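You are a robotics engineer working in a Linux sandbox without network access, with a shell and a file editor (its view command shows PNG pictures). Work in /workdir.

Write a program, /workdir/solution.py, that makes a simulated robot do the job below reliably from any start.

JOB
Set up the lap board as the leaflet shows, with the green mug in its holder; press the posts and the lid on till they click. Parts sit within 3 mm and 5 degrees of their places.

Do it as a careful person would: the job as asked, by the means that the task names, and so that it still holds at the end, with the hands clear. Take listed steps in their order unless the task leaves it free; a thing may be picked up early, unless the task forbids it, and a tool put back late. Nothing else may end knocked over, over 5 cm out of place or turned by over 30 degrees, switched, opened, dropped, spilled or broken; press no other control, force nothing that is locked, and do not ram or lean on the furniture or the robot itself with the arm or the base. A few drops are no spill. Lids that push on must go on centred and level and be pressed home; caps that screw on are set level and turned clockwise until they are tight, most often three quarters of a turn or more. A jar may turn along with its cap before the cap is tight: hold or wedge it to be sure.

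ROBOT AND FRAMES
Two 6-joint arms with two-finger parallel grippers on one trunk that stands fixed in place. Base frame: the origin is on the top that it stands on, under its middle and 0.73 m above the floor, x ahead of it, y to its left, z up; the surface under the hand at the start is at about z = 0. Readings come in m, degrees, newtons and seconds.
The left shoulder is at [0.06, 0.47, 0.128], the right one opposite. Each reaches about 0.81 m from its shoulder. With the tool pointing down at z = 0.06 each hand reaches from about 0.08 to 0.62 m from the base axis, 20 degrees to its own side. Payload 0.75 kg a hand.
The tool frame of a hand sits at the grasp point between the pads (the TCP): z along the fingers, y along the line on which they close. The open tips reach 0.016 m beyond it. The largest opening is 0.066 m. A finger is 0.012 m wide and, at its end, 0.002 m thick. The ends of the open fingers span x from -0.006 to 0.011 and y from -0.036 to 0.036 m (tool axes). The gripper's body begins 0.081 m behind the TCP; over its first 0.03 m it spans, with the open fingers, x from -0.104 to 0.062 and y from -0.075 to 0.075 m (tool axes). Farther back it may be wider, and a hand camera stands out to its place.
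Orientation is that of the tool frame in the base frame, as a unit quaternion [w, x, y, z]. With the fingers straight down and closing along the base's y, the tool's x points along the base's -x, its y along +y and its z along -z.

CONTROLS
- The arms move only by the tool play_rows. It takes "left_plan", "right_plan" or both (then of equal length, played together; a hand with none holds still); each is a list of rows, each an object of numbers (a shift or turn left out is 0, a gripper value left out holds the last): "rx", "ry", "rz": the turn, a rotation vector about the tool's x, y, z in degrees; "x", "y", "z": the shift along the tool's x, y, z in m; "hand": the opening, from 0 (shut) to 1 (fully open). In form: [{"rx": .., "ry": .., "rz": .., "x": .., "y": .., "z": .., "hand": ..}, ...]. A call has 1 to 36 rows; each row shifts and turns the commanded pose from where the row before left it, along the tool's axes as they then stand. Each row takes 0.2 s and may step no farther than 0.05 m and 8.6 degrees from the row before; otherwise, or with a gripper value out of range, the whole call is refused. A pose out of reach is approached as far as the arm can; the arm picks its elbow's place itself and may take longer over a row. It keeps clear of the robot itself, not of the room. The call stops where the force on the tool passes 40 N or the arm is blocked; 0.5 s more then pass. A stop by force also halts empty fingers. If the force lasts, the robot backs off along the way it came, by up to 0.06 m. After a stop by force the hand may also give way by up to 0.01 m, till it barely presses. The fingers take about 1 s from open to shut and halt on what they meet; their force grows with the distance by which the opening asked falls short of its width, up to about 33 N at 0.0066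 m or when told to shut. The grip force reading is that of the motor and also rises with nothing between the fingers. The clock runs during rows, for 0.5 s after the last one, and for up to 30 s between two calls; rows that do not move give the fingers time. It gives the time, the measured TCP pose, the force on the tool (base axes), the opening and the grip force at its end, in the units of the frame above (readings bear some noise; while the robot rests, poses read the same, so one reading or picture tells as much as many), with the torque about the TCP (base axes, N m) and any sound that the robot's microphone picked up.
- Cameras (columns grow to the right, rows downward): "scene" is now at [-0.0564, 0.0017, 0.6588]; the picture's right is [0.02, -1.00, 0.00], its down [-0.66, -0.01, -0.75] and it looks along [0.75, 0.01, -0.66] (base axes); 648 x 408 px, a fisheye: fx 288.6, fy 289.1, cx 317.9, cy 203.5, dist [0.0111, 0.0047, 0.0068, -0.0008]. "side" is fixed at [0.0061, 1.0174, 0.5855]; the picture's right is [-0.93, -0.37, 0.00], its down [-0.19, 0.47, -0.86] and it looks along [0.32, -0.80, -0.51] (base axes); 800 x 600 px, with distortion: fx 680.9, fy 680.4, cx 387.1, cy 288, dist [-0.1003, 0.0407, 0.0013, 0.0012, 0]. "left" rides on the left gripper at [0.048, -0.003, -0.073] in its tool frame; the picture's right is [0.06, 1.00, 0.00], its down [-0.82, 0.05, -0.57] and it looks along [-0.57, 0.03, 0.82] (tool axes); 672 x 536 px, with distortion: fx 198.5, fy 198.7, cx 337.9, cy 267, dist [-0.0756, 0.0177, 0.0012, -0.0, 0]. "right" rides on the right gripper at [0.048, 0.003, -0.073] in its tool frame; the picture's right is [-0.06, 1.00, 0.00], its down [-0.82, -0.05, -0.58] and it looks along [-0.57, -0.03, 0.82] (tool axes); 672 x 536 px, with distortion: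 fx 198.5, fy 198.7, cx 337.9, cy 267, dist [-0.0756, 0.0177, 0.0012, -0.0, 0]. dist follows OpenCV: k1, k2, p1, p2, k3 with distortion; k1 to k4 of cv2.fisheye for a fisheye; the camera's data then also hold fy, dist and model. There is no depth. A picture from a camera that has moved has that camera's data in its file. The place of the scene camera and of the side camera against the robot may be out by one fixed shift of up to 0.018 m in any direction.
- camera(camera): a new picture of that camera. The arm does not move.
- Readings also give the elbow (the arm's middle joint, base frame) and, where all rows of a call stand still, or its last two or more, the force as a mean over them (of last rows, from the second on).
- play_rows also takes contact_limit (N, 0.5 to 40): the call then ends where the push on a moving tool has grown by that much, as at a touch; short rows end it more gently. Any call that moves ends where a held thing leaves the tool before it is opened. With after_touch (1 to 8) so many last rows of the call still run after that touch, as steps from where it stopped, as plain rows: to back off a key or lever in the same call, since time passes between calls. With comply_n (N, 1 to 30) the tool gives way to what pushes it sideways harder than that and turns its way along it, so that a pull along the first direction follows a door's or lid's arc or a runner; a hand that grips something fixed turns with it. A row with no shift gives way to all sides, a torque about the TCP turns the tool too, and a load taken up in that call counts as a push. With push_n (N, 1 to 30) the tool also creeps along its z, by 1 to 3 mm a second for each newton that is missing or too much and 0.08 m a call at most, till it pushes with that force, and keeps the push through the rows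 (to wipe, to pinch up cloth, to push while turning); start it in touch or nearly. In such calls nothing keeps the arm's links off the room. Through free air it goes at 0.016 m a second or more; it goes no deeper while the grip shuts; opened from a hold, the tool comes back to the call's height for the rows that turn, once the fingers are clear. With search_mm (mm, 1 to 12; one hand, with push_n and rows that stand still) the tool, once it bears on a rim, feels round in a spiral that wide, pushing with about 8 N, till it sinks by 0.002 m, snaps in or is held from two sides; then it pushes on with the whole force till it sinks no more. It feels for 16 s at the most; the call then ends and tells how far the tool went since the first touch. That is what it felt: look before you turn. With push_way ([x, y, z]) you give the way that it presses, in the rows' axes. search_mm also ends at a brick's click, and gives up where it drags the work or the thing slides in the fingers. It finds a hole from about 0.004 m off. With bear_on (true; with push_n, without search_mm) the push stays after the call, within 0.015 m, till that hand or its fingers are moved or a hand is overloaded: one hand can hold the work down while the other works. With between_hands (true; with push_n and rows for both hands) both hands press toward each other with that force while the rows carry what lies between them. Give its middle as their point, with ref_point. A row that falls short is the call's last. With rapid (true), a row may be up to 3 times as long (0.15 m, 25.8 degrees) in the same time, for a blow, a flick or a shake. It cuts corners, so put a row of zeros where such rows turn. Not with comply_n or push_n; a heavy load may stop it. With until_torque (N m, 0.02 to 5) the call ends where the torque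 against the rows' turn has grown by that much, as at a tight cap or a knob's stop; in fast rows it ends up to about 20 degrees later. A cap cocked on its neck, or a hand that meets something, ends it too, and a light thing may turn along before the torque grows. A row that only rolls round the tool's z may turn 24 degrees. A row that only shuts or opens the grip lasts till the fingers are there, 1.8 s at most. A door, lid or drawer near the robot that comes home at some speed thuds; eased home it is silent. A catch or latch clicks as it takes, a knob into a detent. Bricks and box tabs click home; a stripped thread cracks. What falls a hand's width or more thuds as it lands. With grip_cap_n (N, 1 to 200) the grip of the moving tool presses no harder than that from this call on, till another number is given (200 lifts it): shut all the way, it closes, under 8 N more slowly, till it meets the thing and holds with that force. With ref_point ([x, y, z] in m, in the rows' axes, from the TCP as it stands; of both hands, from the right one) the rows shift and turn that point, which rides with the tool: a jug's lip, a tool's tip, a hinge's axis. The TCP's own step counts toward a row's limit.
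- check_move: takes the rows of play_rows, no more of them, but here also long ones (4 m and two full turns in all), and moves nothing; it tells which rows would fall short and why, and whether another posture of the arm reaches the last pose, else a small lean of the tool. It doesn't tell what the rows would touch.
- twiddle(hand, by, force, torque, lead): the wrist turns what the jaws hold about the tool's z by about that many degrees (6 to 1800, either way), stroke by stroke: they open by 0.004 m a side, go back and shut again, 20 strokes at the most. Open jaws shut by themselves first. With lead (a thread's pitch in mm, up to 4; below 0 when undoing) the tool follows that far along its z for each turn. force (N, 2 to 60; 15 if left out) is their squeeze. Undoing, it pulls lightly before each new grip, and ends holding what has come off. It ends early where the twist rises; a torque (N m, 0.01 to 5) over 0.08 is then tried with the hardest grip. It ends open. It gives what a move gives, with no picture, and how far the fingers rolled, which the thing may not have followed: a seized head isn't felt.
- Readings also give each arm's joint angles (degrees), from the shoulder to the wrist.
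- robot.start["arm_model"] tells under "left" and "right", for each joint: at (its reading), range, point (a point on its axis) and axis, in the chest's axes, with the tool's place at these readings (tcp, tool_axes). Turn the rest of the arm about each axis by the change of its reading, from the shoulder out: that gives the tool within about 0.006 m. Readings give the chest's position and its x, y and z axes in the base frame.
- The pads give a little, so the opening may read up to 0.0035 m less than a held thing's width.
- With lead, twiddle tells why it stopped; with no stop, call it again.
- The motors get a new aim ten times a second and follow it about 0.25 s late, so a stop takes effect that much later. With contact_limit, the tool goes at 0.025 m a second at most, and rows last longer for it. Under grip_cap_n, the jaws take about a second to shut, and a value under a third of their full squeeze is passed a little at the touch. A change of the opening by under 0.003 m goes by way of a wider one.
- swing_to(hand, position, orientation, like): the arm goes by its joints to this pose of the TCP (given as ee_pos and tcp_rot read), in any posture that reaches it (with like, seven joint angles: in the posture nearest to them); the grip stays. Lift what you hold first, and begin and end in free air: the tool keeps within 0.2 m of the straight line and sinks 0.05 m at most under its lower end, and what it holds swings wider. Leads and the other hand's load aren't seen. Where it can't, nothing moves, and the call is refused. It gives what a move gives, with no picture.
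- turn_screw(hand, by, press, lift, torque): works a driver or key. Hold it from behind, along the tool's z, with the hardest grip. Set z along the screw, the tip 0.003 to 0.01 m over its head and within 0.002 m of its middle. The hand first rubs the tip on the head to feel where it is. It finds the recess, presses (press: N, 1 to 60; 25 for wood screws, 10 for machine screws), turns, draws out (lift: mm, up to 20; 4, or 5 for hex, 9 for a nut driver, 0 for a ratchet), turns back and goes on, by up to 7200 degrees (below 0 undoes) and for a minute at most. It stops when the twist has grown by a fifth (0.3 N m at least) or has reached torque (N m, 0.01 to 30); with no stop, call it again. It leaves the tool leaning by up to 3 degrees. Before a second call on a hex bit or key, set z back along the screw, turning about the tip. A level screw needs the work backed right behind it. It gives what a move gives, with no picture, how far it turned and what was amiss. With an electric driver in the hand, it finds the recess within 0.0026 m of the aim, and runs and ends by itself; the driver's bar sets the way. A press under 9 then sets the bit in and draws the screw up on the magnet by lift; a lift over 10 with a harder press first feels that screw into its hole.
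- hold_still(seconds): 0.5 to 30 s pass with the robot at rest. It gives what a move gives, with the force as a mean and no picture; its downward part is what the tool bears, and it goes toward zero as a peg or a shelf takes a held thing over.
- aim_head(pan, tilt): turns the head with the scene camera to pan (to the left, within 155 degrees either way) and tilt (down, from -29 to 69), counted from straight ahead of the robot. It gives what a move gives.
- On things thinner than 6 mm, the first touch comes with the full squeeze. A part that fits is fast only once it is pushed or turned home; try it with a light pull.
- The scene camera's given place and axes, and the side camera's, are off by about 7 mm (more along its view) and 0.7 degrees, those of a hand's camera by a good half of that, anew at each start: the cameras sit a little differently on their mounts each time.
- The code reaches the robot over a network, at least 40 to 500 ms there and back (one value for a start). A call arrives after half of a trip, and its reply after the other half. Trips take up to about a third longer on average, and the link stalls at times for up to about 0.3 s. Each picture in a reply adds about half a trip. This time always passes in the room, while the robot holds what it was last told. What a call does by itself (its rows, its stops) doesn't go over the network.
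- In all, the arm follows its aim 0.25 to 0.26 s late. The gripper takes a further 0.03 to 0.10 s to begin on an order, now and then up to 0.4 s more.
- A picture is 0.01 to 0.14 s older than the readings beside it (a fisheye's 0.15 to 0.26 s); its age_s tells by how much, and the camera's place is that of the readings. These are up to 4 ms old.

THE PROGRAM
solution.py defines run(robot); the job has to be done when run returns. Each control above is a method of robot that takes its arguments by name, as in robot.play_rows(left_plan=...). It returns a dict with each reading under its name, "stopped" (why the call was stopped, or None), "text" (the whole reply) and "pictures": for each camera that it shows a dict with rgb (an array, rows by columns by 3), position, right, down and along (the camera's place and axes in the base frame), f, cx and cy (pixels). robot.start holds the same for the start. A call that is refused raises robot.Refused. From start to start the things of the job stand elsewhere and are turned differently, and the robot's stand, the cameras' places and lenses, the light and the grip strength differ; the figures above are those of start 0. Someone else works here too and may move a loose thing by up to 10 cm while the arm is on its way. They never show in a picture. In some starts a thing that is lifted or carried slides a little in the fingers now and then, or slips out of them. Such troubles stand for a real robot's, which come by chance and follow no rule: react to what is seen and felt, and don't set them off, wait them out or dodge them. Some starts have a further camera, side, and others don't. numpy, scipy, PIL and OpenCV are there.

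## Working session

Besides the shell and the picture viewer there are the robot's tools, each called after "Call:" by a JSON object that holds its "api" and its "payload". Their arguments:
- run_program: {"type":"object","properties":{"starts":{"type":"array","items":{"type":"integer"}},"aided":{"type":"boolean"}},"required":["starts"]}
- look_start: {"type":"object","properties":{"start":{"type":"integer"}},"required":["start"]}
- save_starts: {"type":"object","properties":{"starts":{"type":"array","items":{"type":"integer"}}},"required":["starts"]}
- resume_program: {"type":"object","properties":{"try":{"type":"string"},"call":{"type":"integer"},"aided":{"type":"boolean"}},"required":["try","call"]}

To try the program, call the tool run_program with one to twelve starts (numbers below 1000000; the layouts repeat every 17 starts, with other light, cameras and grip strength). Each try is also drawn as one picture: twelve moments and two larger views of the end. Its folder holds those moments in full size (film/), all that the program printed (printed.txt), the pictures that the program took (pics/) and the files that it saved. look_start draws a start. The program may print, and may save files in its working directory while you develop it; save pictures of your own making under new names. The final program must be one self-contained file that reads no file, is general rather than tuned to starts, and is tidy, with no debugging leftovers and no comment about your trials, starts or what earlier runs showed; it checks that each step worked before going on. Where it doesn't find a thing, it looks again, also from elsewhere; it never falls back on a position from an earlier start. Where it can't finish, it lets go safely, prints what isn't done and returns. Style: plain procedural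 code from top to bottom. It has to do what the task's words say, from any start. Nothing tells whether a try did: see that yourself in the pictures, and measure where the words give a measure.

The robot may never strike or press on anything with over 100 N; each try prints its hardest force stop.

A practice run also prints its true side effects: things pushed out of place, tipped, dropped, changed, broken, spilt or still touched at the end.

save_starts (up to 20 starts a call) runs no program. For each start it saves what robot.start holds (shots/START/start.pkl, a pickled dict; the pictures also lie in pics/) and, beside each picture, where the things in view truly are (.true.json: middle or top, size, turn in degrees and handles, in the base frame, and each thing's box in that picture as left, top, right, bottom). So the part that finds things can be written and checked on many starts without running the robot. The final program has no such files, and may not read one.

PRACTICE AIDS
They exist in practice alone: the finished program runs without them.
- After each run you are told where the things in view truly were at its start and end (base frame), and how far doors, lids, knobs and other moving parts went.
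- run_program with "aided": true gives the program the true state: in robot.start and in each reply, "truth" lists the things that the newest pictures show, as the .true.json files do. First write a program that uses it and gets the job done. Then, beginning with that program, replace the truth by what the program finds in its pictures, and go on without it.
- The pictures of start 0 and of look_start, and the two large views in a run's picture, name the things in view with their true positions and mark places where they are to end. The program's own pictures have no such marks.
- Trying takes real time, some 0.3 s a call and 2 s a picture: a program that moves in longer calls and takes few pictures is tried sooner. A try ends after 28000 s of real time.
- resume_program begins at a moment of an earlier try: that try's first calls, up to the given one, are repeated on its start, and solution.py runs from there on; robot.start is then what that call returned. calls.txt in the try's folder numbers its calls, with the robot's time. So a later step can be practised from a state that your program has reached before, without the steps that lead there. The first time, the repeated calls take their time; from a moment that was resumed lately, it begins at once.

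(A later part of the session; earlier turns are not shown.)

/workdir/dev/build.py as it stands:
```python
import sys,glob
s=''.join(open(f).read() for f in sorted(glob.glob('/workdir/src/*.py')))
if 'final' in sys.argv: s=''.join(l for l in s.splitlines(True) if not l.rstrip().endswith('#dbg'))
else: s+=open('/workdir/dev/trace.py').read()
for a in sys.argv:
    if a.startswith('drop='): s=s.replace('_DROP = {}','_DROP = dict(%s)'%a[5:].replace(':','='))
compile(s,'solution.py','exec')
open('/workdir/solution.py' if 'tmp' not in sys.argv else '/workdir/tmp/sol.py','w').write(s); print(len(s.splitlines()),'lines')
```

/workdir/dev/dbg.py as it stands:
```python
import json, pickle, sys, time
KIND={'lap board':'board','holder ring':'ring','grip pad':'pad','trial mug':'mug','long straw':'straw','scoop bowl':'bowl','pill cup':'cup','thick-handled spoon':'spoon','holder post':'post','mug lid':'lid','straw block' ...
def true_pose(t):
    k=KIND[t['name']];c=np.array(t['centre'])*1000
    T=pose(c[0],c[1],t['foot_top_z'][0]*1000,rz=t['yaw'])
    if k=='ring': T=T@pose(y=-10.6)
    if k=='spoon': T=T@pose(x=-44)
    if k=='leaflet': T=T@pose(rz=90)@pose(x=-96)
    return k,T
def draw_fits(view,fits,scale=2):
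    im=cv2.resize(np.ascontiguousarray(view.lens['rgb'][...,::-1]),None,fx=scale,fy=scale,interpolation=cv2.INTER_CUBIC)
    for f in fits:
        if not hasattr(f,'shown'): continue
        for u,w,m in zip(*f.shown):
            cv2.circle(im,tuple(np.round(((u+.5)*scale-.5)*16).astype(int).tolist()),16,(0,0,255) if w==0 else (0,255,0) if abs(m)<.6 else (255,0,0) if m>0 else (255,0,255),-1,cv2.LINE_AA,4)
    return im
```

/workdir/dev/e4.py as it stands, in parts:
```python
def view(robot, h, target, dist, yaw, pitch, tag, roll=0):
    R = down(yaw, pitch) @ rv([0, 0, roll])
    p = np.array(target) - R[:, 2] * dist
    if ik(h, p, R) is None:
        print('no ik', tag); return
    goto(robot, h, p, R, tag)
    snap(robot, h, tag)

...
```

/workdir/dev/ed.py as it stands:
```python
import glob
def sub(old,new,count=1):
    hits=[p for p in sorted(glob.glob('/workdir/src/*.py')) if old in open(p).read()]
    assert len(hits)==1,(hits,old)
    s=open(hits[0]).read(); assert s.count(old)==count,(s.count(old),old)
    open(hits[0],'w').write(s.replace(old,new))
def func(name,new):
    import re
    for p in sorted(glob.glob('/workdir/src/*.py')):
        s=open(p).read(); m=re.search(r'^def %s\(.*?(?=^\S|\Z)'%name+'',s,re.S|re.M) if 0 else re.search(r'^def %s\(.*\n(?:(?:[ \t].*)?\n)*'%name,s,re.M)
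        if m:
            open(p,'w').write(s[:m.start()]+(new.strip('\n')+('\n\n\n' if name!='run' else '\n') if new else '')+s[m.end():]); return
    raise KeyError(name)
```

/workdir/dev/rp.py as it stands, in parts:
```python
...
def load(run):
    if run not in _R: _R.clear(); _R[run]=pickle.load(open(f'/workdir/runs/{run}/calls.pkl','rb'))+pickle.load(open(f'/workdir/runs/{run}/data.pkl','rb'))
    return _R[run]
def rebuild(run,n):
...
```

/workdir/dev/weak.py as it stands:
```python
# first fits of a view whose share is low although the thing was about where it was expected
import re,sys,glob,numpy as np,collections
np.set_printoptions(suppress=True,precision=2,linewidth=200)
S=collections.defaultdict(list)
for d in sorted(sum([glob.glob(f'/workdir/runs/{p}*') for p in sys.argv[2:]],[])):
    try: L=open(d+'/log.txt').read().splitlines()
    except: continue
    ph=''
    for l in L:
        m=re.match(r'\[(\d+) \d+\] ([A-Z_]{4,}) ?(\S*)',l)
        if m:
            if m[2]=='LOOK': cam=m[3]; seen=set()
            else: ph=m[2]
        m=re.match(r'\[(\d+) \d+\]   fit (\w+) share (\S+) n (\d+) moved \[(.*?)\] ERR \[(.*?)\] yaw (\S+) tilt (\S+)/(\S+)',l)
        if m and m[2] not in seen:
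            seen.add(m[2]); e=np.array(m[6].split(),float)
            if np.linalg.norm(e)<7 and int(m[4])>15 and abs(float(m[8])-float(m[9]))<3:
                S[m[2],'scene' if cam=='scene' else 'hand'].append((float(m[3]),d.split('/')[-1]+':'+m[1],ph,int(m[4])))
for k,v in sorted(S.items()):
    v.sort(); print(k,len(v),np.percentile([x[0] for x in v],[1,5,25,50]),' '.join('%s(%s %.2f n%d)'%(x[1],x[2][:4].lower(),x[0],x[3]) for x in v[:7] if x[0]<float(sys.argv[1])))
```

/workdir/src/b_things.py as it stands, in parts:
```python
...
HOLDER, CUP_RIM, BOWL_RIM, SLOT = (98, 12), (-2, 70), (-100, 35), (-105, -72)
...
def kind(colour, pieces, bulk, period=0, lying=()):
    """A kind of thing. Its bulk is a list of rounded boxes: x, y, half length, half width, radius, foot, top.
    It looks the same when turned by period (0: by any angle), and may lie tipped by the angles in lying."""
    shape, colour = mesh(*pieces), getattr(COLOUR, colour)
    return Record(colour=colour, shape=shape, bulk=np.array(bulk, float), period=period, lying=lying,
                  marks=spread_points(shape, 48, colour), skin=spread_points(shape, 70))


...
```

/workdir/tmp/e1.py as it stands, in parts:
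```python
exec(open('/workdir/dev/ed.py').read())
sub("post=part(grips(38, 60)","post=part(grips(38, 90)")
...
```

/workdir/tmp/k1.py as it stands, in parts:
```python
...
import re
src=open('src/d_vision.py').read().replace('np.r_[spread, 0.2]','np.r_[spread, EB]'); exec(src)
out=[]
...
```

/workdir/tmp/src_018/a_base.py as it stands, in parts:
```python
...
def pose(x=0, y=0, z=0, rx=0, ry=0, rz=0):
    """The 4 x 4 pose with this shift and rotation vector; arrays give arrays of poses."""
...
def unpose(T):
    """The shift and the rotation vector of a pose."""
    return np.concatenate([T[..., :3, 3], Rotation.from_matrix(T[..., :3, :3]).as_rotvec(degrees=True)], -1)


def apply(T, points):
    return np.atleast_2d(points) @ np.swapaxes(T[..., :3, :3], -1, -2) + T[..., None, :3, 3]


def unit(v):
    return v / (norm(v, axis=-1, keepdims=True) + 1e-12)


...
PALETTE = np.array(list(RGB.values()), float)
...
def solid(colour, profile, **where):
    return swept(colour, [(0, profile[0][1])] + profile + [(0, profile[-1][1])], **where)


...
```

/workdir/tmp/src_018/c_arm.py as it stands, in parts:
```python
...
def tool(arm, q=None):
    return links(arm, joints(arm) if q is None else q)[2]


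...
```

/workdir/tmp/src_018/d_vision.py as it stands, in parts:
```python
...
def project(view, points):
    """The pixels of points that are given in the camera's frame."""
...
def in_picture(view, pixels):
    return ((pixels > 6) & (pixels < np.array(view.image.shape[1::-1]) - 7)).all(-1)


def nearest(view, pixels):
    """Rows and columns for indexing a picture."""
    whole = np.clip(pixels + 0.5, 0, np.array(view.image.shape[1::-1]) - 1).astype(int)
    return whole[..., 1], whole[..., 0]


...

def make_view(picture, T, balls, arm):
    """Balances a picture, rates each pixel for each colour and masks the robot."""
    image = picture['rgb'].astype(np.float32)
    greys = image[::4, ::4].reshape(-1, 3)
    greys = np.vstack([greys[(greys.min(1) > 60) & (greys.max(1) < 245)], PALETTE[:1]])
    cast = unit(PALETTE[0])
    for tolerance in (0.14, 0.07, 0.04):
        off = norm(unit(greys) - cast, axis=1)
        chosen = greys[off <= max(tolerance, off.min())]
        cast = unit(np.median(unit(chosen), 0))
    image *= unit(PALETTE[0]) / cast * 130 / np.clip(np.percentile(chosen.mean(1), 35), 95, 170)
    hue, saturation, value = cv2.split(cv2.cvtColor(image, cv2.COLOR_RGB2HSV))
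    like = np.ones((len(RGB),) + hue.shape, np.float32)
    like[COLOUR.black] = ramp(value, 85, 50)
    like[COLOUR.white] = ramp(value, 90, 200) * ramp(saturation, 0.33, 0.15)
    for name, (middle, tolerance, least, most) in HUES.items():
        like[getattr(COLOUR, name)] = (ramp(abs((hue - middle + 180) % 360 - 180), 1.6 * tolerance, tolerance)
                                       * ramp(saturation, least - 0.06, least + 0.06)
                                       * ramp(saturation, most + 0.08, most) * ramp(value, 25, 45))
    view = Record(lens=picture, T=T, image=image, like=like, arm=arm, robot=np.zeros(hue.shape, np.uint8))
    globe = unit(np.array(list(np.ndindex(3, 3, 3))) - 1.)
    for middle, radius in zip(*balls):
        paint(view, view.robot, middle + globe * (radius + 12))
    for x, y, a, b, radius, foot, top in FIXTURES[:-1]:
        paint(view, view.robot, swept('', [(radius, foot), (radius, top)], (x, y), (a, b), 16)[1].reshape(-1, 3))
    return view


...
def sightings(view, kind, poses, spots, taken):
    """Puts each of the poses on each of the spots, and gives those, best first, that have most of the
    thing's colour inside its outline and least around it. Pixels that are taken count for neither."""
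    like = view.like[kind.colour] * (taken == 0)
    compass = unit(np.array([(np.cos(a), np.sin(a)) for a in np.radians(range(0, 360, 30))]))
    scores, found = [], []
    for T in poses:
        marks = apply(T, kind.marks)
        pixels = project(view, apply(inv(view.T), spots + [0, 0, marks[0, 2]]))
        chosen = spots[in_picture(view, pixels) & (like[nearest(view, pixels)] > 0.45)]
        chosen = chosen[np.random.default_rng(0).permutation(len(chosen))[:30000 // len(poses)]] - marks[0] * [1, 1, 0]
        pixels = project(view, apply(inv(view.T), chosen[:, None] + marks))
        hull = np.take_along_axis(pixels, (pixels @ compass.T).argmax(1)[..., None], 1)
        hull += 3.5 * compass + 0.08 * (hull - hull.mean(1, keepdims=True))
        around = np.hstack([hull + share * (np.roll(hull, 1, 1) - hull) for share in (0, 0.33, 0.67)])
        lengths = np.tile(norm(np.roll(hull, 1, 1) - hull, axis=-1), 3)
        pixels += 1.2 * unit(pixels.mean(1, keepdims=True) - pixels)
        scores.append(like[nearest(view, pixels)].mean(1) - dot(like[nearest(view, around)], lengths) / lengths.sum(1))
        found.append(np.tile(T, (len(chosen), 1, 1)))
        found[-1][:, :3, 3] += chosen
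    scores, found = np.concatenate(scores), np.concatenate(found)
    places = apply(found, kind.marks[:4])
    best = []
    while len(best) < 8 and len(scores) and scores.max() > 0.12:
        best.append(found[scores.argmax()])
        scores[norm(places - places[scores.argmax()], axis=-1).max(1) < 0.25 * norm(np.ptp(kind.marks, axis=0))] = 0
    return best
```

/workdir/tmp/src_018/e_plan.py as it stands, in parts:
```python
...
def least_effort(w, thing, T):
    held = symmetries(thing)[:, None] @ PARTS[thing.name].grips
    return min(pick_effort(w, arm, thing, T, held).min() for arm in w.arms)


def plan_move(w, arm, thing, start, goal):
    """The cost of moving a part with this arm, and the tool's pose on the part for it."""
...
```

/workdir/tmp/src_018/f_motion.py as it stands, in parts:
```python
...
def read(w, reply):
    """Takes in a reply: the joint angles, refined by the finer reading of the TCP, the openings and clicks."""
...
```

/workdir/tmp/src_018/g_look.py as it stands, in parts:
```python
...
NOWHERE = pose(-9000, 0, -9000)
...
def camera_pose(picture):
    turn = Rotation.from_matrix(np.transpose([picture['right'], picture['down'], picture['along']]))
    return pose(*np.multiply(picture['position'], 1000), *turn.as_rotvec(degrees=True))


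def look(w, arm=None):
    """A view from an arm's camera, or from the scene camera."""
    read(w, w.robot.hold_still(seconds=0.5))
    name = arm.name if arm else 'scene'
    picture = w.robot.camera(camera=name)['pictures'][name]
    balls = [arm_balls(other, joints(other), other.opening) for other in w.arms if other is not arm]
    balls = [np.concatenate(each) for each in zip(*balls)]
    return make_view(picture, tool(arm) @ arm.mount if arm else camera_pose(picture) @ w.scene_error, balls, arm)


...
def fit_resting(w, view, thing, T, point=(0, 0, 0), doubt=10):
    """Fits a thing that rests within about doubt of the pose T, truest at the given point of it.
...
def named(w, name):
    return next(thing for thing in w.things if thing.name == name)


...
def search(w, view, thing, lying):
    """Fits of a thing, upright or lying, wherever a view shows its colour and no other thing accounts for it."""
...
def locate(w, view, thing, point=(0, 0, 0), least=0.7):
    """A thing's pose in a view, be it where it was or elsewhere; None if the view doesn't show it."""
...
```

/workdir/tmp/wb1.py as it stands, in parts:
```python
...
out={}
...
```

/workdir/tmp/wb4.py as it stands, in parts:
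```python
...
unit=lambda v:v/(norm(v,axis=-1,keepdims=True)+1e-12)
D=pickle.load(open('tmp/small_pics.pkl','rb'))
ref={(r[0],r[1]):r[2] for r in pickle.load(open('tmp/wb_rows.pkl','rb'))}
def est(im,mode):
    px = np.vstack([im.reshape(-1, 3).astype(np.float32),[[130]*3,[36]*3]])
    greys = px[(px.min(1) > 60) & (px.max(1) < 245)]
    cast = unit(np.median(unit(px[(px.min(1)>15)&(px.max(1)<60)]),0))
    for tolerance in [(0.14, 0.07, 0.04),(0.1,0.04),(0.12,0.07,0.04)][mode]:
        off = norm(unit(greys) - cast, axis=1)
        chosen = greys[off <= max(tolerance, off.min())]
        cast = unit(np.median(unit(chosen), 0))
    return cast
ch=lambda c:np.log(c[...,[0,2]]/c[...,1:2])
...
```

View /workdir/tmp/a.png

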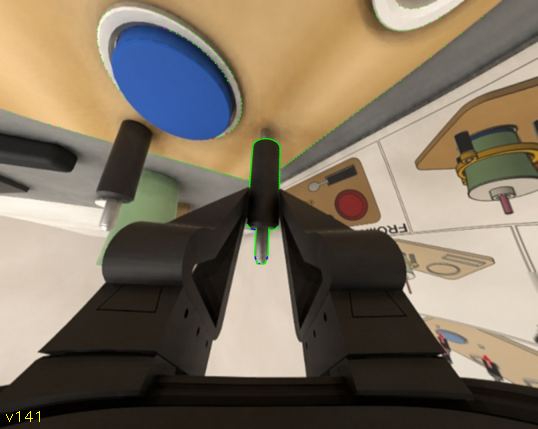

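```bash
cd /workdir && export OMP_NUM_THREADS=1 OPENBLAS_NUM_THREADS=1; cp -r src tmp/src_019; python - <<'E'
exec(open('dev/ed.py').read())
sub('''def make_view(picture, T, balls, arm):
    """Balances a picture, rates each pixel for each colour and masks the robot."""
    image = picture['rgb'].astype(np.float32)
    greys = image[::4, ::4].reshape(-1, 3)
    greys = np.vstack([greys[(greys.min(1) > 60) & (greys.max(1) < 245)], PALETTE[:1]])
    cast = unit(PALETTE[0])
    for tolerance in (0.14, 0.07, 0.04):
        off = norm(unit(greys) - cast, axis=1)
        chosen = greys[off <= max(tolerance, off.min())]
        cast = unit(np.median(unit(chosen), 0))
    image *= unit(PALETTE[0]) / cast * 130 / np.clip(np.percentile(chosen.mean(1), 35), 95, 170)
''','''def balanced(rgb, first):
    """A picture with its brightness and colour cast evened out. The cast is followed from the robot's black parts
    to the greys in the same camera's first picture, and on to the greys in this one."""
    first, now = (np.vstack([each[::4, ::4].reshape(-1, 3), PALETTE]) for each in (first, rgb))
    cast = unit(np.median(unit(first[(first.min(1) > 15) & (first.max(1) < 60)]), 0))
    for pixels, tolerance in ((first, 0.1), (first, 0.05), (now, 0.07), (now, 0.04)):
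        pixels = pixels[(pixels.min(1) > 60) & (pixels.max(1) < 245)]
        off = norm(unit(pixels) - cast, axis=1)
        greys = pixels[off <= max(tolerance, off.min())]
        cast = unit(np.median(unit(greys), 0))
    return np.float32(rgb * unit(PALETTE[0]) / cast * 130 / np.clip(np.percentile(greys.mean(1), 35), 95, 170))


def make_view(picture, first, T, balls, arm):
    """Rates each pixel of a picture for each colour and masks the robot."""
    image = balanced(picture['rgb'], first['rgb'])
''')
sub('''    return make_view(picture, tool(arm) @ arm.mount if arm else camera_pose(picture) @ w.scene_error, balls, arm)
''','''    T = tool(arm) @ arm.mount if arm else camera_pose(picture) @ w.scene_error
    return make_view(picture, w.robot.start['pictures'][name], T, balls, arm)
''')
sub('''        marks = apply(T, kind.marks)
        pixels = project(view, apply(inv(view.T), spots + [0, 0, marks[0, 2]]))
        chosen = spots[in_picture(view, pixels) & (like[nearest(view, pixels)] > 0.45)]
        chosen = chosen[np.random.default_rng(0).permutation(len(chosen))[:30000 // len(poses)]] - marks[0] * [1, 1, 0]
''','''        marks = apply(T, kind.marks)
        chosen = spots - marks.mean(0) * [1, 1, 0]
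        pixels = project(view, apply(inv(view.T), chosen + marks[0]))
        chosen = chosen[in_picture(view, pixels) & (like[nearest(view, pixels)] > 0.45)]
        chosen = np.random.default_rng(0).permutation(chosen)[:30000 // len(poses)]
''')
E
grep -n "make_view" dev/*.py | cut -c1-160; python - <<'E'
import pickle
s,c=pickle.load(open('/workdir/runs/019_start140/calls.pkl','rb'))
print(type(s['pictures']['right']['rgb']),s['pictures']['right']['rgb'].shape)
E
```

```text
dev/rp.py:18:    view=make_view(p,v['T'],balls,arm)
<class 'numpy.ndarray'> (536, 672, 3)
```

```bash
cd /workdir && export OMP_NUM_THREADS=1 OPENBLAS_NUM_THREADS=1; sed -i "s/view=make_view(p,v\['T'\],balls,arm)/view=make_view(p,start['pictures'][v['arm'] or 'scene'],v['T'],balls,arm)/" dev/rp.py; cat > tmp/wb5.py <<'E'
exec(open('dev/rp.py').read())
D=pickle.load(open('tmp/small_pics.pkl','rb'))
ref={(r[0],r[1]):r[2] for r in pickle.load(open('tmp/wb_rows.pkl','rb'))}
import inspect as I,re
src=open('src/d_vision.py').read(); src=src[src.index('def balanced'):src.index('def make_view')]
src=src.replace('[::4, ::4]','').replace('def balanced','def est'); src=re.sub('return .*','return cast',src); exec(src)
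ch=lambda c:np.log(c[...,[0,2]]/c[...,1:2])
rng=np.random.default_rng(0); R={}
for run,pics in D.items():
    st=pickle.load(open(f'runs/{run}/calls.pkl','rb'))[0]
    for n,cam,im in pics[::2] if '140' not in run else pics:
        if (run,cam) not in ref: continue
        f=st['pictures'][cam]['rgb'][::4,::4]
        g=rng.uniform(-.3,.3,2); k=np.exp([g[0],0,g[1]])
        R.setdefault((cam=='scene','plain'),[]).append((norm(ch(est(im,f))-ref[run,cam]),run,n))
        if '140' not in run: R.setdefault((cam=='scene','cast'),[]).append((norm(ch(est(np.clip(im*k,0,255),np.clip(f*k,0,255)))-g-ref[run,cam]),run,n))
for k,v in sorted(R.items()):
    e=np.array([x[0] for x in v]); print(k,len(e),np.percentile(e,[50,90,99,100]).round(3),(e>.1).sum(),[x[1:] for x in sorted(v)[::-1][:4] if x[0]>.1])
E
time python tmp/wb5.py & 
cat > tmp/t50.py <<'E'
exec(open('dev/rp.py').read())
for n in (69,104,127,139,145,181,185,196,200,612,618):
    w,arm,view,v=rebuild('019_start140',n); b=named(w,'board'); f=fit_resting(w,view,b,b.T,[98,12,18],3); print(n,round(f.share,2),f.count,round(f.rise,1))
w,arm,view,v=rebuild('019_start123',210)
r=named(w,'ring'); r.T=NOWHERE
for f in search(w,view,r,False): print(round(f.share,2),f.count,unpose(f.T))
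r.T=locate(w,view,r); b=named(w,'board')
for t in w.things:
    if t.name in('post','pad'): t.on=b
goal=b.T@pose(*HOLDER,76)
for a in w.arms: print(a.name,plan_move(w,a,r,r.T,goal)[0])
print(least_effort(w,r,r.T))
E
python tmp/t50.py; wait
```

```text
69 0.76 203.0 0.9
104 0.77 253.0 1.8
127 0.66 122.0 1.8
139 0.83 267.0 2.2
145 0.91 203.0 2.1
181 0.79 317.0 2.8
185 0.9 257.0 2.9
196 0.87 235.0 2.7
200 0.97 314.0 2.3
612 0.65 105.0 0.0
618 0.53 146.0 0.1
0.95 142.0 [109.15  67.77  18.     0.     0.    87.73]
0.64 138.0 [108.46  67.33  18.     0.     0.     7.68]
0.61 144.0 [108.72  67.35  18.     0.     0.    31.6 ]
0.21 133.0 [99.68 36.96 18.    0.    0.   53.9 ]
0.19 143.0 [144.1   73.94  18.     0.     0.    51.16]
0.15 135.0 [108.77  85.95  18.     0.     0.   105.52]
0.12 129.0 [149.95  56.88  18.     0.     0.    11.21]
0.1 50.0 [84.74 33.63  0.    0.    0.   18.47]
left 8.835022476678299
right 11.534778115162297
4.186983624912434
(False, 'cast') 2409 [0.01 0.02 0.04 0.08] 0 []
(False, 'plain') 2516 [0.01 0.03 0.04 0.06] 0 []
(True, 'cast') 571 [0.   0.02 0.05 0.06] 0 []
(True, 'plain') 589 [0.   0.   0.01 0.01] 0 []
real	1m26.065s
user	1m23.106s
sys	0m2.737s
```

```bash
cd /workdir && export OMP_NUM_THREADS=1 OPENBLAS_NUM_THREADS=1; cat > tmp/t51.py <<'E'
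exec(open('dev/rp.py').read())
ims=[]
for n in (69,127,181,618):
    w,arm,view,v=rebuild('019_start140',n); b=named(w,'board'); f=fit_resting(w,view,b,b.T,[98,12,18],3)
    im=np.clip(view.image,0,255).astype(np.uint8).copy()
    for p,wt,m in zip(*view.shown): cv2.circle(im,tuple(np.round(p).astype(int)),1,(0,200,0) if wt>0 and abs(m)<1.2 else (255,0,0) if wt==0 else (0,0,255),-1)
    ims.append(im[:400])
    p,wt,m=view.shown; print(n,(wt==0).mean(),((wt>0)&(abs(m)>1.2)).mean())
cv2.imwrite('tmp/a.png',np.vstack([np.hstack(ims[:2]),np.hstack(ims[2:])])[...,::-1])
E
python tmp/t51.py
```

```text
69 0.2019704433497537 0.03940886699507389
127 0.1721311475409836 0.1721311475409836
181 0.12933753943217666 0.08201892744479496
618 0.4726027397260274 0.0
```

View /workdir/tmp/a.png

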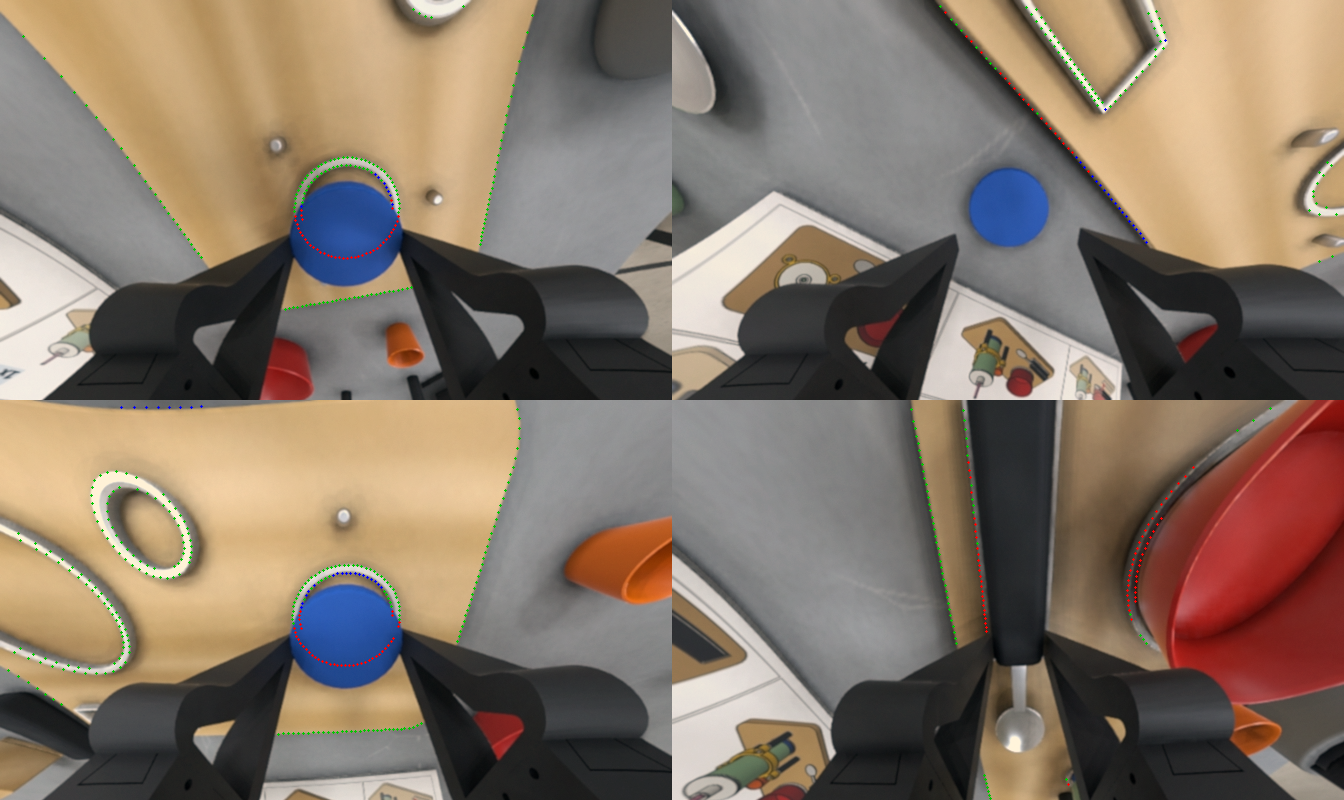

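```bash
cd /workdir && F='fit \(leaflet\|block\|bowl\|mug\|cup\|straw\|lid\|post\|ring\|board\)'; awk -F'[][ ]' '$2>=51 && $2<=59' runs/019_start143/log.txt | grep -v "$F\|search" | cut -c1-170 | head -24; echo; awk -F'[][ ]' '$2>=399 && $2<=415' runs/019_start136/log.txt | grep -v "$F\|PARK\|fit pad" | cut -c1-170 | head -34; python dev/weak.py 0.6 019 018 017 | cut -c1-150 | grep -v start140 | head -30
```

```text
[51 103] LOOK scene v051
[51 103]   fit spoon share 0.89 n 64 moved [ 0.3 -0.2 -0.6 -0.   0.  -0.1] ERR [-89.1   4.2  -1.6] yaw 179.1 tilt 0.0/0 z [0.0, 0.025]
[51 103] PICK right pad
[51 103] APPROACH right pad
[52 108]    fingers (66,) -> 65.7 0.0
[52 108]    plan right pad cost 1.8 tilt 0 [ 0.  0. 10.]
[53 111]     move r 10 at [ 357.8 -357.7   59.6] miss [-0.4  0.  -0.4] [ 0.06  0.14 -0.07 -0.05  0.19  0.38] F [ 0.5 -0.2  0.4] open 65.7
[55 112] LOOK right v055
[55 112]   fit spoon share 0.89 n 69 moved [ 0.9  2.8 -0.8 -0.  -0.   0. ] ERR [-1.2 -0.2 -1.8] yaw -0.9 tilt 0.0/0 z [0.0, 0.025]
[55 112]   fit pad share 1.00 n 167 moved [ 0.8  0.4  0.5 -0.  -0.   0.4] ERR [-0.9 -3.3 -0. ] yaw 0.0 tilt 0.0/0 z [0.0, 0.011]
[55 112]   fit pad share 1.00 n 167 moved [ 0.   0.   0.5 -0.  -0.   0.1] ERR [-0.9 -3.3 -0. ] yaw 0.0 tilt 0.0/0 z [0.0, 0.011]
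[56 114]     move r 5 at [ 359.2 -357.6   23.1] miss [ 0.2 -0.3  0.1] [ 0.02 -0.   -0.01 -0.17  0.    0.17] F [ 0.3 -0.1  0.2] open 65.7
[56 114]    settle 0 miss [ 0.2 -0.3  0.1] [-0.1 -0.1 -0. ] bias [-0.08 -0.02 -0.03  0.07  0.04 -0.03]
[57 115]     move r 3 at [ 359.2 -357.4    9.3] miss [ 0.2 -0.1 -0.7] [ 0.01  0.11  0.03 -0.08 -0.14  0.07] F [0.  1.4 1.1] open 65.7
[59 116] LOOK right v059
[59 116]   fit pad share 0.00 n 191 moved [0. 0. 0. 0. 0. 0.] ERR [ 82.1 -16.3  -0.5] yaw 0.0 tilt 0.0/0 z [0.0, 0.011]
[59 116] TROUBLE pick the pad is not between the fingers
[59 116] CLEAR_HAND left

[399 567] LOOK scene v399
[399 567]   fit spoon share 0.96 n 67 moved [ 0.8 -3.6  0.1 -0.   0.   0. ] ERR [ 0.2 -5.2 -0.9] yaw 0.2 tilt 0.0/0 z [0.0, 0.025]
[399 567] RELAY spoon
[399 567] PICK right spoon
[399 567] APPROACH right spoon
[400 598]    fingers (38,) -> 38.2 0.1
[400 598]    plan right spoon cost 1.2 tilt 0 [10.  0. 17.]
[401 601]     move r 11 at [ 263.1 -209.7   66.7] miss [ 2.9 -0.  -0.3] [-0.33  0.34 -0.36 -0.13  0.04 -0.28] F [-0.3  0.6  1.1] open 38.2
[403 602] LOOK right v403
[403 602]   fit spoon share 0.00 n 109 moved [-0.  0.  0.  0.  0.  0.] ERR [-60.6  66.4  -1. ] yaw -2.8 tilt 0.0/0 z [0.0, 0.025]
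[403 602]   search spoon (False,) share 0.39 [ 335. -274.    0.    0.    0.   -5.] n 51 ERR [91.3 -3.5 -1. ] yaw 173.6 tilt 0.0/0 z [0.0, 0.025] 0.8s
[403 602]   fit spoon share 0.53 n 47 moved [-4.8 -1.  -0.9 -0.   0.   2.7] ERR [-0.9  2.3 -1.8] yaw -3.8 tilt 0.0/0 z [0.0, 0.025]
[403 602]   fit spoon share 0.57 n 54 moved [-1.8 -1.2 -5.2 -0.3 -2.6  2.5] ERR [89.8 -3.2 -4.6] yaw 176.1 tilt 2.6/0 z [0.0, 0.025]
[403 602] TROUBLE approach the spoon is not where it was
[403 602] TROUBLE pick the spoon is not where it was
[403 602] TROUBLE relay the spoon is not where it was
[403 602] CLEAR_HAND left
[404 605] CLEAR_HAND right
[406 608]     move r 5 at [ 262.8 -209.8  123.8] miss [ 0.3 -0.1 -1.4] [-0.03 -0.05  0.34 -0.03 -0.51  0.05] F [-1.4  0.5 -1.9] open 38.2
[407 611]     move r 10 at [ 260.3 -468.8  360.7] miss [-4.5  2.8  2.2] [ 0.87 -0.78  0.07 -0.08  0.34  0.6 ] F [-0.6  0.3 -1.4] open 38.2
[407 611] SURVEY
[409 612] LOOK scene v409
[409 612]   search spoon (False,) share 0.98 [ 329. -279.    0.   -0.   -0. -179.] n 62 ERR [-1.4 -4.8 -1. ] yaw 0.4 tilt 0.0/0 z [0.0, 0.025] 1.0s
[409 612]   fit spoon share 0.88 n 62 moved [ 1.8 -0.9 -0.3  0.   0.  -0.1] ERR [88.  -3.7 -1.4] yaw -179.8 tilt 0.0/0 z [0.0, 0.025]
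[409 612] RELAY spoon
[409 612] PICK right spoon
[409 612] APPROACH right spoon
[410 643]    fingers (38,) -> 38.2 0.0
[410 643]    plan right spoon cost 4.6 tilt 0 [39.  0. 17.]
[411 649]     move r 25 at [ 291.3 -281.6   64.9] miss [ 0.9 -1.9 -2.1] [-0.36  0.3   0.11 -0.05 -0.13  0.28] F [0.1 1.1 1.2] open 38.2
[413 650] LOOK right v413
[413 650]   fit spoon share 0.96 n 119 moved [ 0.6  1.9 -0.4  0.   0.  -0.3] ERR [-0.8 -2.9 -1.4] yaw 0.1 tilt 0.0/0 z [0.0, 0.025]
[413 650]   fit spoon share 0.99 n 106 moved [ 0.   0.  -0.4  0.  -0.   0. ] ERR [86.9 -1.1 -1.4] yaw -179.9 tilt 0.0/0 z [0.0, 0.025]
[413 650]   fit spoon share 0.96 n 119 moved [ 0.   0.  -0.4  0.   0.  -0. ] ERR [-0.8 -2.9 -1.4] yaw 0.1 tilt 0.0/0 z [0.0, 0.025]
('block', 'hand') 90 [0.32 0.88 0.96 0.98] 017_start115:268(appr 0.00 n17) 018_start123:55(appr 0.36 n47)
('block', 'scene') 375 [0.9  0.94 0.96 0.98] 
('board', 'scene') 435 [0.76 0.81 0.88 0.91] 
('bowl', 'hand') 289 [0.62 0.65 0.73 0.92] 018_start126:443(plac 0.59 n113)
('bowl', 'scene') 348 [0.92 0.94 0.96 0.99] 
('cup', 'hand') 242 [0.71 0.78 0.86 0.92] 
('cup', 'scene') 338 [0.9  0.95 0.97 1.  ] 
('lid', 'hand') 276 [0.78 0.85 0.91 1.  ] 
('lid', 'scene') 379 [0.97 0.98 1.   1.  ] 
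('mug', 'hand') 302 [0.67 0.74 0.83 0.88] 017_start119:281(plac 0.43 n37) 018_start127:55(appr 0.58 n45)
('mug', 'scene') 242 [0.64 0.75 0.9  0.94] 017_start115:297(surv 0.57 n21)
('pad', 'hand') 269 [0.78 0.85 0.98 0.99] 
('pad', 'scene') 23 [1. 1. 1. 1.] 
('post', 'hand') 499 [0.87 0.92 0.96 0.98] 
('post', 'scene') 209 [0.89 0.93 0.98 1.  ] 
('ring', 'hand') 119 [0.79 0.91 0.94 0.96] 
('ring', 'scene') 208 [0.81 0.88 0.91 0.93] 
('spoon', 'hand') 296 [0.69 0.82 0.91 0.94] 019_start137:447(insp 0.58 n41)
('spoon', 'scene') 379 [0.92 0.95 0.99 1.  ] 
('straw', 'hand') 217 [0.68 0.8  0.91 0.95] 017_start114:239(appr 0.00 n106) 019_start143:69(appr 0.39 n31)
('straw', 'scene') 352 [0.53 0.71 0.86 0.92] 018_start128:404(surv 0.50 n26) 018_start128:442(surv 0.50 n26) 018_start128:486(surv 0.50 n26) 018_start
```

```bash
cd /workdir && export OMP_NUM_THREADS=1 OPENBLAS_NUM_THREADS=1; python dev/build.py && awk 'length>120' src/*.py; ls dev tmp/t[0-9]*.py | tr '\n' ' '; cat > tmp/t52.py <<'E'
# regression: first two surveys of each traced run, from nothing
exec(open('dev/rp.py').read())
import os
for d in sorted(glob.glob('runs/01[789]_*')):
    run=d.split('/')[-1]; start,calls,moves,views=load(run)
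    v=[v for v in views if not v['arm']][2]
    nxt=[u for u in views if u['n']>v['n']][0]
    w,arm,view,_=rebuild(run,v['n']); worst=(0,'')
    for t,(k,T0) in zip(w.things,nxt['things']):
        if t.T[0,3]<-8000:
            t.T=NOWHERE; T=locate(w,view,t)
            if T is None: print(run,'MISSED',k,T0[0,3]); continue
            t.T=T
            e=min(norm((T-U)[:3,3]) for kk,U in nxt['things'] if kk==k); worst=max(worst,(round(e,1),k))
    print(run,worst,end='; ')
E
time python tmp/t52.py
```

```text
1586 lines
tmp/t1.py tmp/t10.py tmp/t11.py tmp/t12.py tmp/t13.py tmp/t14.py tmp/t15.py tmp/t16.py tmp/t2.py tmp/t20.py tmp/t21.py tmp/t22.py tmp/t3.py tmp/t30.py tmp/t31.py tmp/t32.py tmp/t33.py tmp/t34.py tmp/t35.py tmp/t36.py tmp/t37.py tmp/t38.py tmp/t39.py tmp/t4.py tmp/t40.py tmp/t41.py tmp/t42.py tmp/t43.py tmp/t44.py tmp/t45.py tmp/t46.py tmp/t47.py tmp/t5.py tmp/t50.py tmp/t51.py tmp/t6.py tmp/t7.py tmp/t8.py tmp/t9.py  dev: an.py bt.py build.py bundle.py bundle2.py dbg.py e1.py e2.py e3.py e4.py ed.py geo.py geo2.py holds.py lg.py mock.py mont.py plot.py rp.py score.py tr.py trace.py turned.py tx.py vlib.py vm.py weak.py xlib.py 017_start103 (np.float64(6.9), 'mug'); 017_start112 (np.float64(4.8), 'straw'); 017_start113 MISSED leaflet -9000.0
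017_start113 (np.float64(0.9), 'spoon'); 017_start114 (np.float64(4.4), 'cup'); 017_start115 (np.float64(2.8), 'post'); 017_start116 (np.float64(1.7), 'straw'); 017_start117 (np.float64(1.4), 'straw'); 017_start118 (np.float64(3.1), 'cup'); 017_start119 (np.float64(2.4), 'straw'); 017_start120 (np.float64(6.1), 'spoon'); 017_start121 MISSED leaflet -9000.0
017_start121 (np.float64(6.1), 'mug'); 017_start122 (np.float64(3.4), 'bowl'); 018_start119 (np.float64(2.5), 'post'); 018_start123 (np.float64(1.2), 'straw'); 018_start124 (np.float64(3.8), 'post'); 018_start125 (np.float64(3.7), 'post'); 018_start126 (np.float64(2.0), 'ring'); 018_start127 (np.float64(3.0), 'post'); 018_start128 (np.float64(4.0), 'mug'); 018_start129 (np.float64(3.8), 'straw'); 018_start130 (np.float64(0.6), 'cup'); 018_start131 (np.float64(3.8), 'bowl'); 018_start132 MISSED block -9000.0
018_start132 (np.float64(2.2), 'post'); 018_start133 (np.float64(2.3), 'straw'); 019_start123 (np.float64(1.4), 'straw'); 019_start133 (np.float64(1.8), 'bowl'); 019_start134 (np.float64(5.9), 'mug'); 019_start135 (np.float64(0.8), 'straw'); 019_start136 (np.float64(3.1), 'post'); 019_start137 (np.float64(3.5), 'spoon'); 019_start138 (np.float64(6.4), 'ring'); 019_start139 (np.float64(7.2), 'mug'); 019_start140 (np.float64(3.0), 'post'); 019_start141 (np.float64(4.0), 'bowl'); 019_start142 (np.float64(2.7), 'post'); 019_start143 MISSED leaflet -9000.0
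019_start143 (np.float64(0.5), 'straw'); 
real	1m26.269s
user	1m25.038s
sys	0m0.977s
```

```bash
cd /workdir && export OMP_NUM_THREADS=1 OPENBLAS_NUM_THREADS=1; for r in 017_start113 017_start121 019_start143; do grep "leaflet" runs/$r/log.txt | cut -c1-130 | sed -n '1,4p;$p'; echo; done; grep "block" runs/018_start132/log.txt | cut -c1-110 | sed -n '1,3p;8,11p'; grep -h "search leaflet" runs/01[789]*/log.txt | awk '{print $7}' | sort | uniq -c | tr '\n' ' '
cat > tmp/t53.py <<'E'
exec(open('dev/rp.py').read())
ims=[]
for run in('017_start113','017_start121','019_start143','019_start142'):
    start,calls,moves,views=load(run); v=[v for v in views if not v['arm']][2]
    w,arm,view,_=rebuild(run,v['n']); t=named(w,'leaflet'); t.T=NOWHERE
    fs=search(w,view,t,False); print(run,[(round(f.share,2),int(f.count),*unpose(f.T)[[0,1,5]].round().tolist()) for f in fs])
    f=max(fs,key=score); f=fit_resting(w,view,t,f.T); print(f.share)
    im=np.clip(view.image,0,255).astype(np.uint8).copy()
    for p,wt,m in zip(*view.shown): cv2.circle(im,tuple(np.round(p).astype(int)),1,(0,200,0) if wt>0 and abs(m)<1.2 else (255,0,0) if wt==0 else (0,0,255),-1)
    ims.append(cv2.resize(im[:220,160:490],None,fx=2,fy=2))
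cv2.imwrite('tmp/a.png',np.vstack([np.hstack(ims[:2]),np.hstack(ims[2:])])[...,::-1])
E
python tmp/t53.py
```

```text
[9 15]   search leaflet (False,) share 0.69 [511. 109.   0.   0.   0.   2.] n 200  1.0s
[51 112]   search leaflet (False,) share 0.69 [492. 103.   0.   0.   0.   3.] n 200  0.6s
[86 169]   search leaflet (False,) share 0.69 [493. 103.   0.   0.   0.   3.] n 200  0.7s
[116 221]   search leaflet (False,) share 0.68 [492. 103.   0.   0.   0.   3.] n 199  0.6s
[463 774]   fit leaflet share 0.69 n 185 moved [-1.1 -0.1  4.1 -0.   0.3  0. ] 

[9 12]   search leaflet (False,) share 0.66 [468.  54.   0.   0.   0.  -0.] n 200  0.5s
[51 94]   search leaflet (False,) share 0.67 [459.  59.   0.   0.   0.   0.] n 200  0.5s
[87 144]   search leaflet (False,) share 0.66 [458.  59.   0.   0.   0.   0.] n 196  0.7s
[120 190]   search leaflet (False,) share 0.67 [457.  59.   0.   0.   0.   0.] n 199  0.6s
[517 726]   fit leaflet share 0.91 n 191 moved [-11.5  -0.6   9.5   0.5   0.3   0.5] 

[9 13]   search leaflet (False,) share 0.67 [491.  -3.  -0.   0.   0.   1.] n 200  1.2s
[51 103]   search leaflet (False,) share 0.69 [488. -12.   0.   0.   0.   1.] n 200  0.8s
[65 126]   search leaflet (False,) share 0.69 [487. -12.   0.   0.   0.   1.] n 200  0.8s
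[96 168]   search leaflet (False,) share 0.69 [487. -12.   0.   0.   0.   1.] n 200  0.8s
[459 681]   fit leaflet share 0.83 n 176 moved [ 0.4 -1.6  4.9  0.4  0.4  1.3] 

[9 16]   search block (False,) share 0.69 [ 406. -461.    0.    0.    0.    7.] n 51 ERR [  5.4 -10.6  -0.5] y
[51 114]   search block (False,) share 0.69 [ 401. -453.    0.    0.    0.   12.] n 51 ERR [ 0.2 -2.9 -0.5] ya
[87 172]   search block (False,) share 0.87 [ 399. -451.    0.    0.    0.   10.] n 39 ERR [-1.8 -0.5 -0.5] ya
[230 417]   fit block share 0.89 n 98 moved [ 2.4 -2.1 -0.4  0.  -0.1 -1.4] ERR [ 0.5 -2.6 -0.9] yaw -1.2 tilt
[269 474]   fit block share 0.94 n 52 moved [-2.2  1.2 -0.7  0.  -0.   3.1] ERR [-1.6 -1.4 -1.2] yaw 2.0 tilt 
[273 481]   fit block share 0.00 n 0 moved [-0.  0.  0.  0.  0.  0.] ERR [ 0.6 -2.6 -0.5] yaw -1.2 tilt 0.0/0 
[306 531]   fit block share 0.92 n 52 moved [-2.2  1.1 -0.7  0.  -0.   2.7] ERR [-1.7 -1.5 -1.2] yaw 1.6 tilt 
      1 0.35       1 0.60       2 0.66       4 0.67       3 0.68       7 0.69       4 0.70       4 0.71       7 0.72       2 0.73       1 0.74       2 0.76       1 0.81       2 0.85       1 0.89       1 0.90       2 0.91       1 0.92       4 0.93       2 0.94       1 0.95       1 0.96       1 0.99 017_start113 [(np.float64(0.68), 200, 492.0, 103.0, 3.0), (np.float64(0.09), 185, 193.0, -584.0, 14.0), (np.float64(0.34), 200, 610.0, 88.0, 5.0), (np.float64(0.31), 152, 429.0, 125.0, -15.0), (np.float64(0.18), 102, -68.0, -532.0, 0.0), (np.float64(0.19), 200, 577.0, 103.0, -22.0), (np.float64(0.19), 200, 621.0, -96.0, 2.0), (np.float64(0.17), 200, 593.0, 209.0, 8.0)]
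0.685
017_start121 [(np.float64(0.36), 200, 567.0, 37.0, 2.0), (np.float64(0.66), 200, 457.0, 59.0, 0.0), (np.float64(0.66), 200, 458.0, 59.0, 0.0), (np.float64(0.15), 200, 553.0, 156.0, 5.0), (np.float64(0.15), 188, 223.0, -607.0, -15.0), (np.float64(0.12), 139, 153.0, -630.0, 25.0), (np.float64(0.22), 200, 631.0, 143.0, -19.0), (np.float64(0.4), 200, 452.0, -121.0, 1.0)]
0.655
019_start143 [(np.float64(0.7), 200, 487.0, -12.0, 1.0), (np.float64(0.61), 150, 469.0, -8.0, -1.0), (np.float64(0.24), 177, 241.0, -583.0, -1.0), (np.float64(0.34), 200, 597.0, -42.0, 4.0), (np.float64(0.18), 200, 590.0, 66.0, 12.0), (np.float64(0.36), 200, 496.0, -227.0, 5.0), (np.float64(0.18), 200, 540.0, -221.0, -5.0), (np.float64(0.26), 195, 571.0, -111.0, 29.0)]
0.695
019_start142 [(np.float64(0.74), 200, 517.0, -38.0, 2.0), (np.float64(0.22), 189, 179.0, -605.0, 2.0), (np.float64(0.18), 200, 616.0, 49.0, 7.0), (np.float64(0.35), 200, 630.0, -71.0, 4.0), (np.float64(0.28), 160, 473.0, 110.0, -1.0), (np.float64(0.51), 175, 500.0, -33.0, -0.0), (np.float64(0.79), 200, 519.0, -38.0, 2.0), (np.float64(0.43), 200, 515.0, -211.0, 2.0)]
0.75
```

View /workdir/tmp/a.png

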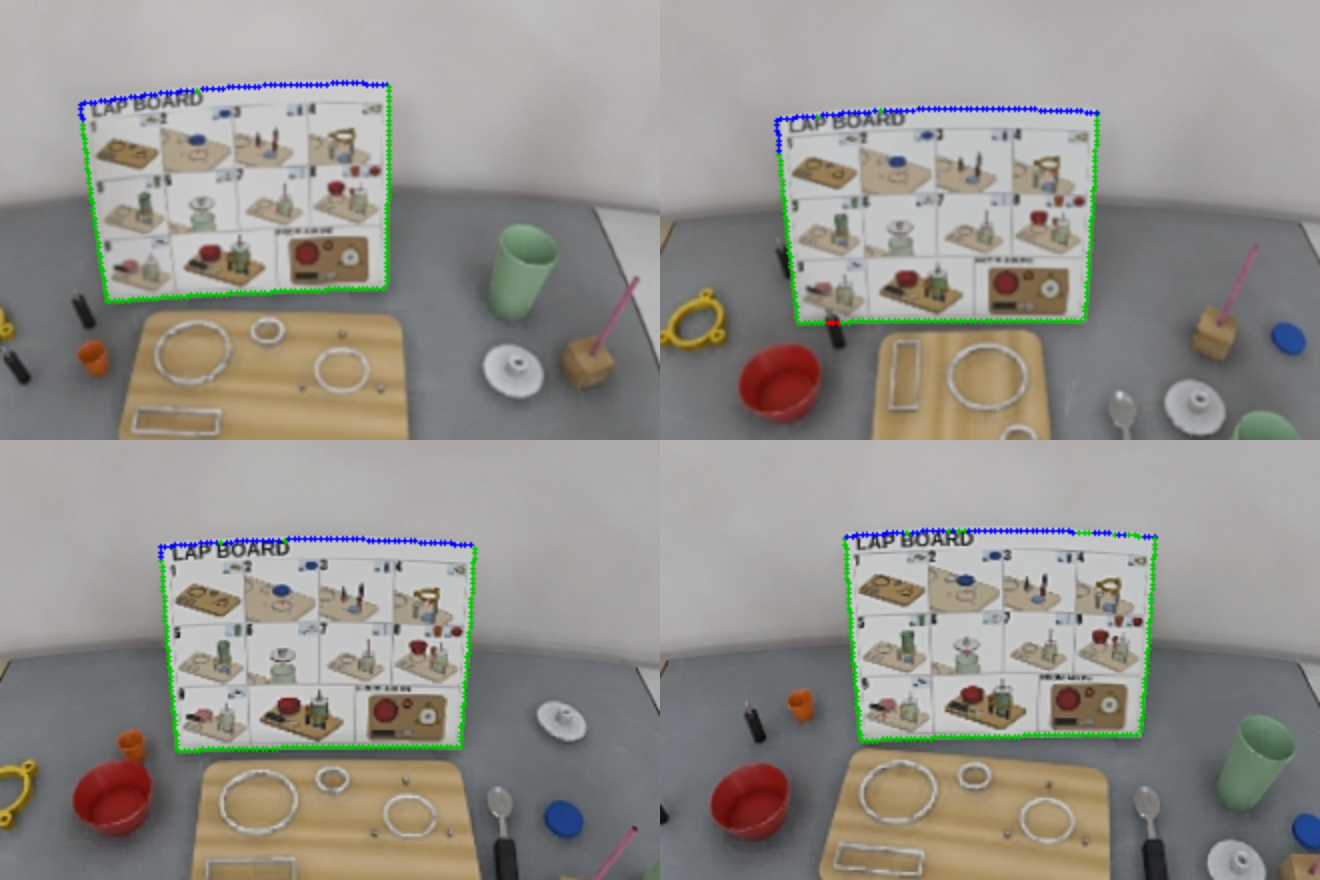

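```bash
cd /workdir && export OMP_NUM_THREADS=1 OPENBLAS_NUM_THREADS=1; cat > tmp/t54.py <<'E'
exec(open('dev/rp.py').read())
S=[]
for d in sorted(glob.glob('runs/01[789]_*'))[::2]:
    run=d.split('/')[-1]; start,calls,moves,views=load(run); v=[v for v in views if not v['arm']][2]
    w,arm,view,_=rebuild(run,v['n']); t=named(w,'leaflet'); t.T=NOWHERE
    t.T=max(search(w,view,t,False),key=score).T; S.append((w,view,t))
res=[]
for tilt in (23,25,27,29):
  for L in (285,289,293,297,301):
    for hw in (207,210):
      k=kind('white',[('white',apply(pose(ry=tilt),solid('white',[(0.5,0),(0.5,L)],half=(1,hw),n=8)[1]))],[(0,0,1,1,1,0,1)],period=360)
      r=[]
      for w,view,t in S:
        t.kind=k; f=fit_resting(w,view,t,t.T,k.marks.mean(0)); r.append((f.share,f.rise))
      r=np.array(r); res.append((r[:,0].mean().round(3),r[:,0].min().round(2),r[:,1].mean().round(1),tilt,L,hw))
for r in sorted(res)[::-1][:10]: print(*r)
print(*[r for r in res if r[3:]==(27,297,210)][0])
E
time python tmp/t54.py
```

```text
0.993 0.98 11.7 29 297 207
0.993 0.98 4.4 29 301 210
0.991 0.96 9.4 29 301 207
0.983 0.95 9.6 27 297 207
0.981 0.95 6.5 27 301 207
0.973 0.93 2.5 27 301 210
0.964 0.81 12.7 29 293 207
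0.961 0.72 5.5 29 297 210
0.946 0.9 4.7 25 301 207
0.904 0.86 8.6 25 297 207
0.799 0.66 3.6 27 297 210
real	0m38.173s
user	0m36.950s
sys	0m1.069s
```

```bash
cd /workdir && export OMP_NUM_THREADS=1 OPENBLAS_NUM_THREADS=1; sed -i 's/for tilt in (23,25,27,29)/for tilt in (27,28,29,30)/; s/for L in (285,289,293,297,301)/for L in (301,303,305)/; s/for hw in (207,210)/for hw in (210,211,212)/; s/^print(\*\[r for.*//' tmp/t54.py; python tmp/t54.py
```

```text
0.994 0.98 5.1 30 303 210
0.994 0.98 2.4 29 305 210
0.994 0.98 0.9 28 305 210
0.994 0.98 0.5 30 305 212
0.994 0.98 -0.2 29 303 212
0.993 0.98 4.4 29 301 210
0.993 0.98 3.6 29 303 210
0.993 0.98 3.3 28 301 210
0.993 0.98 3.2 30 303 211
0.993 0.98 2.5 29 301 211
```

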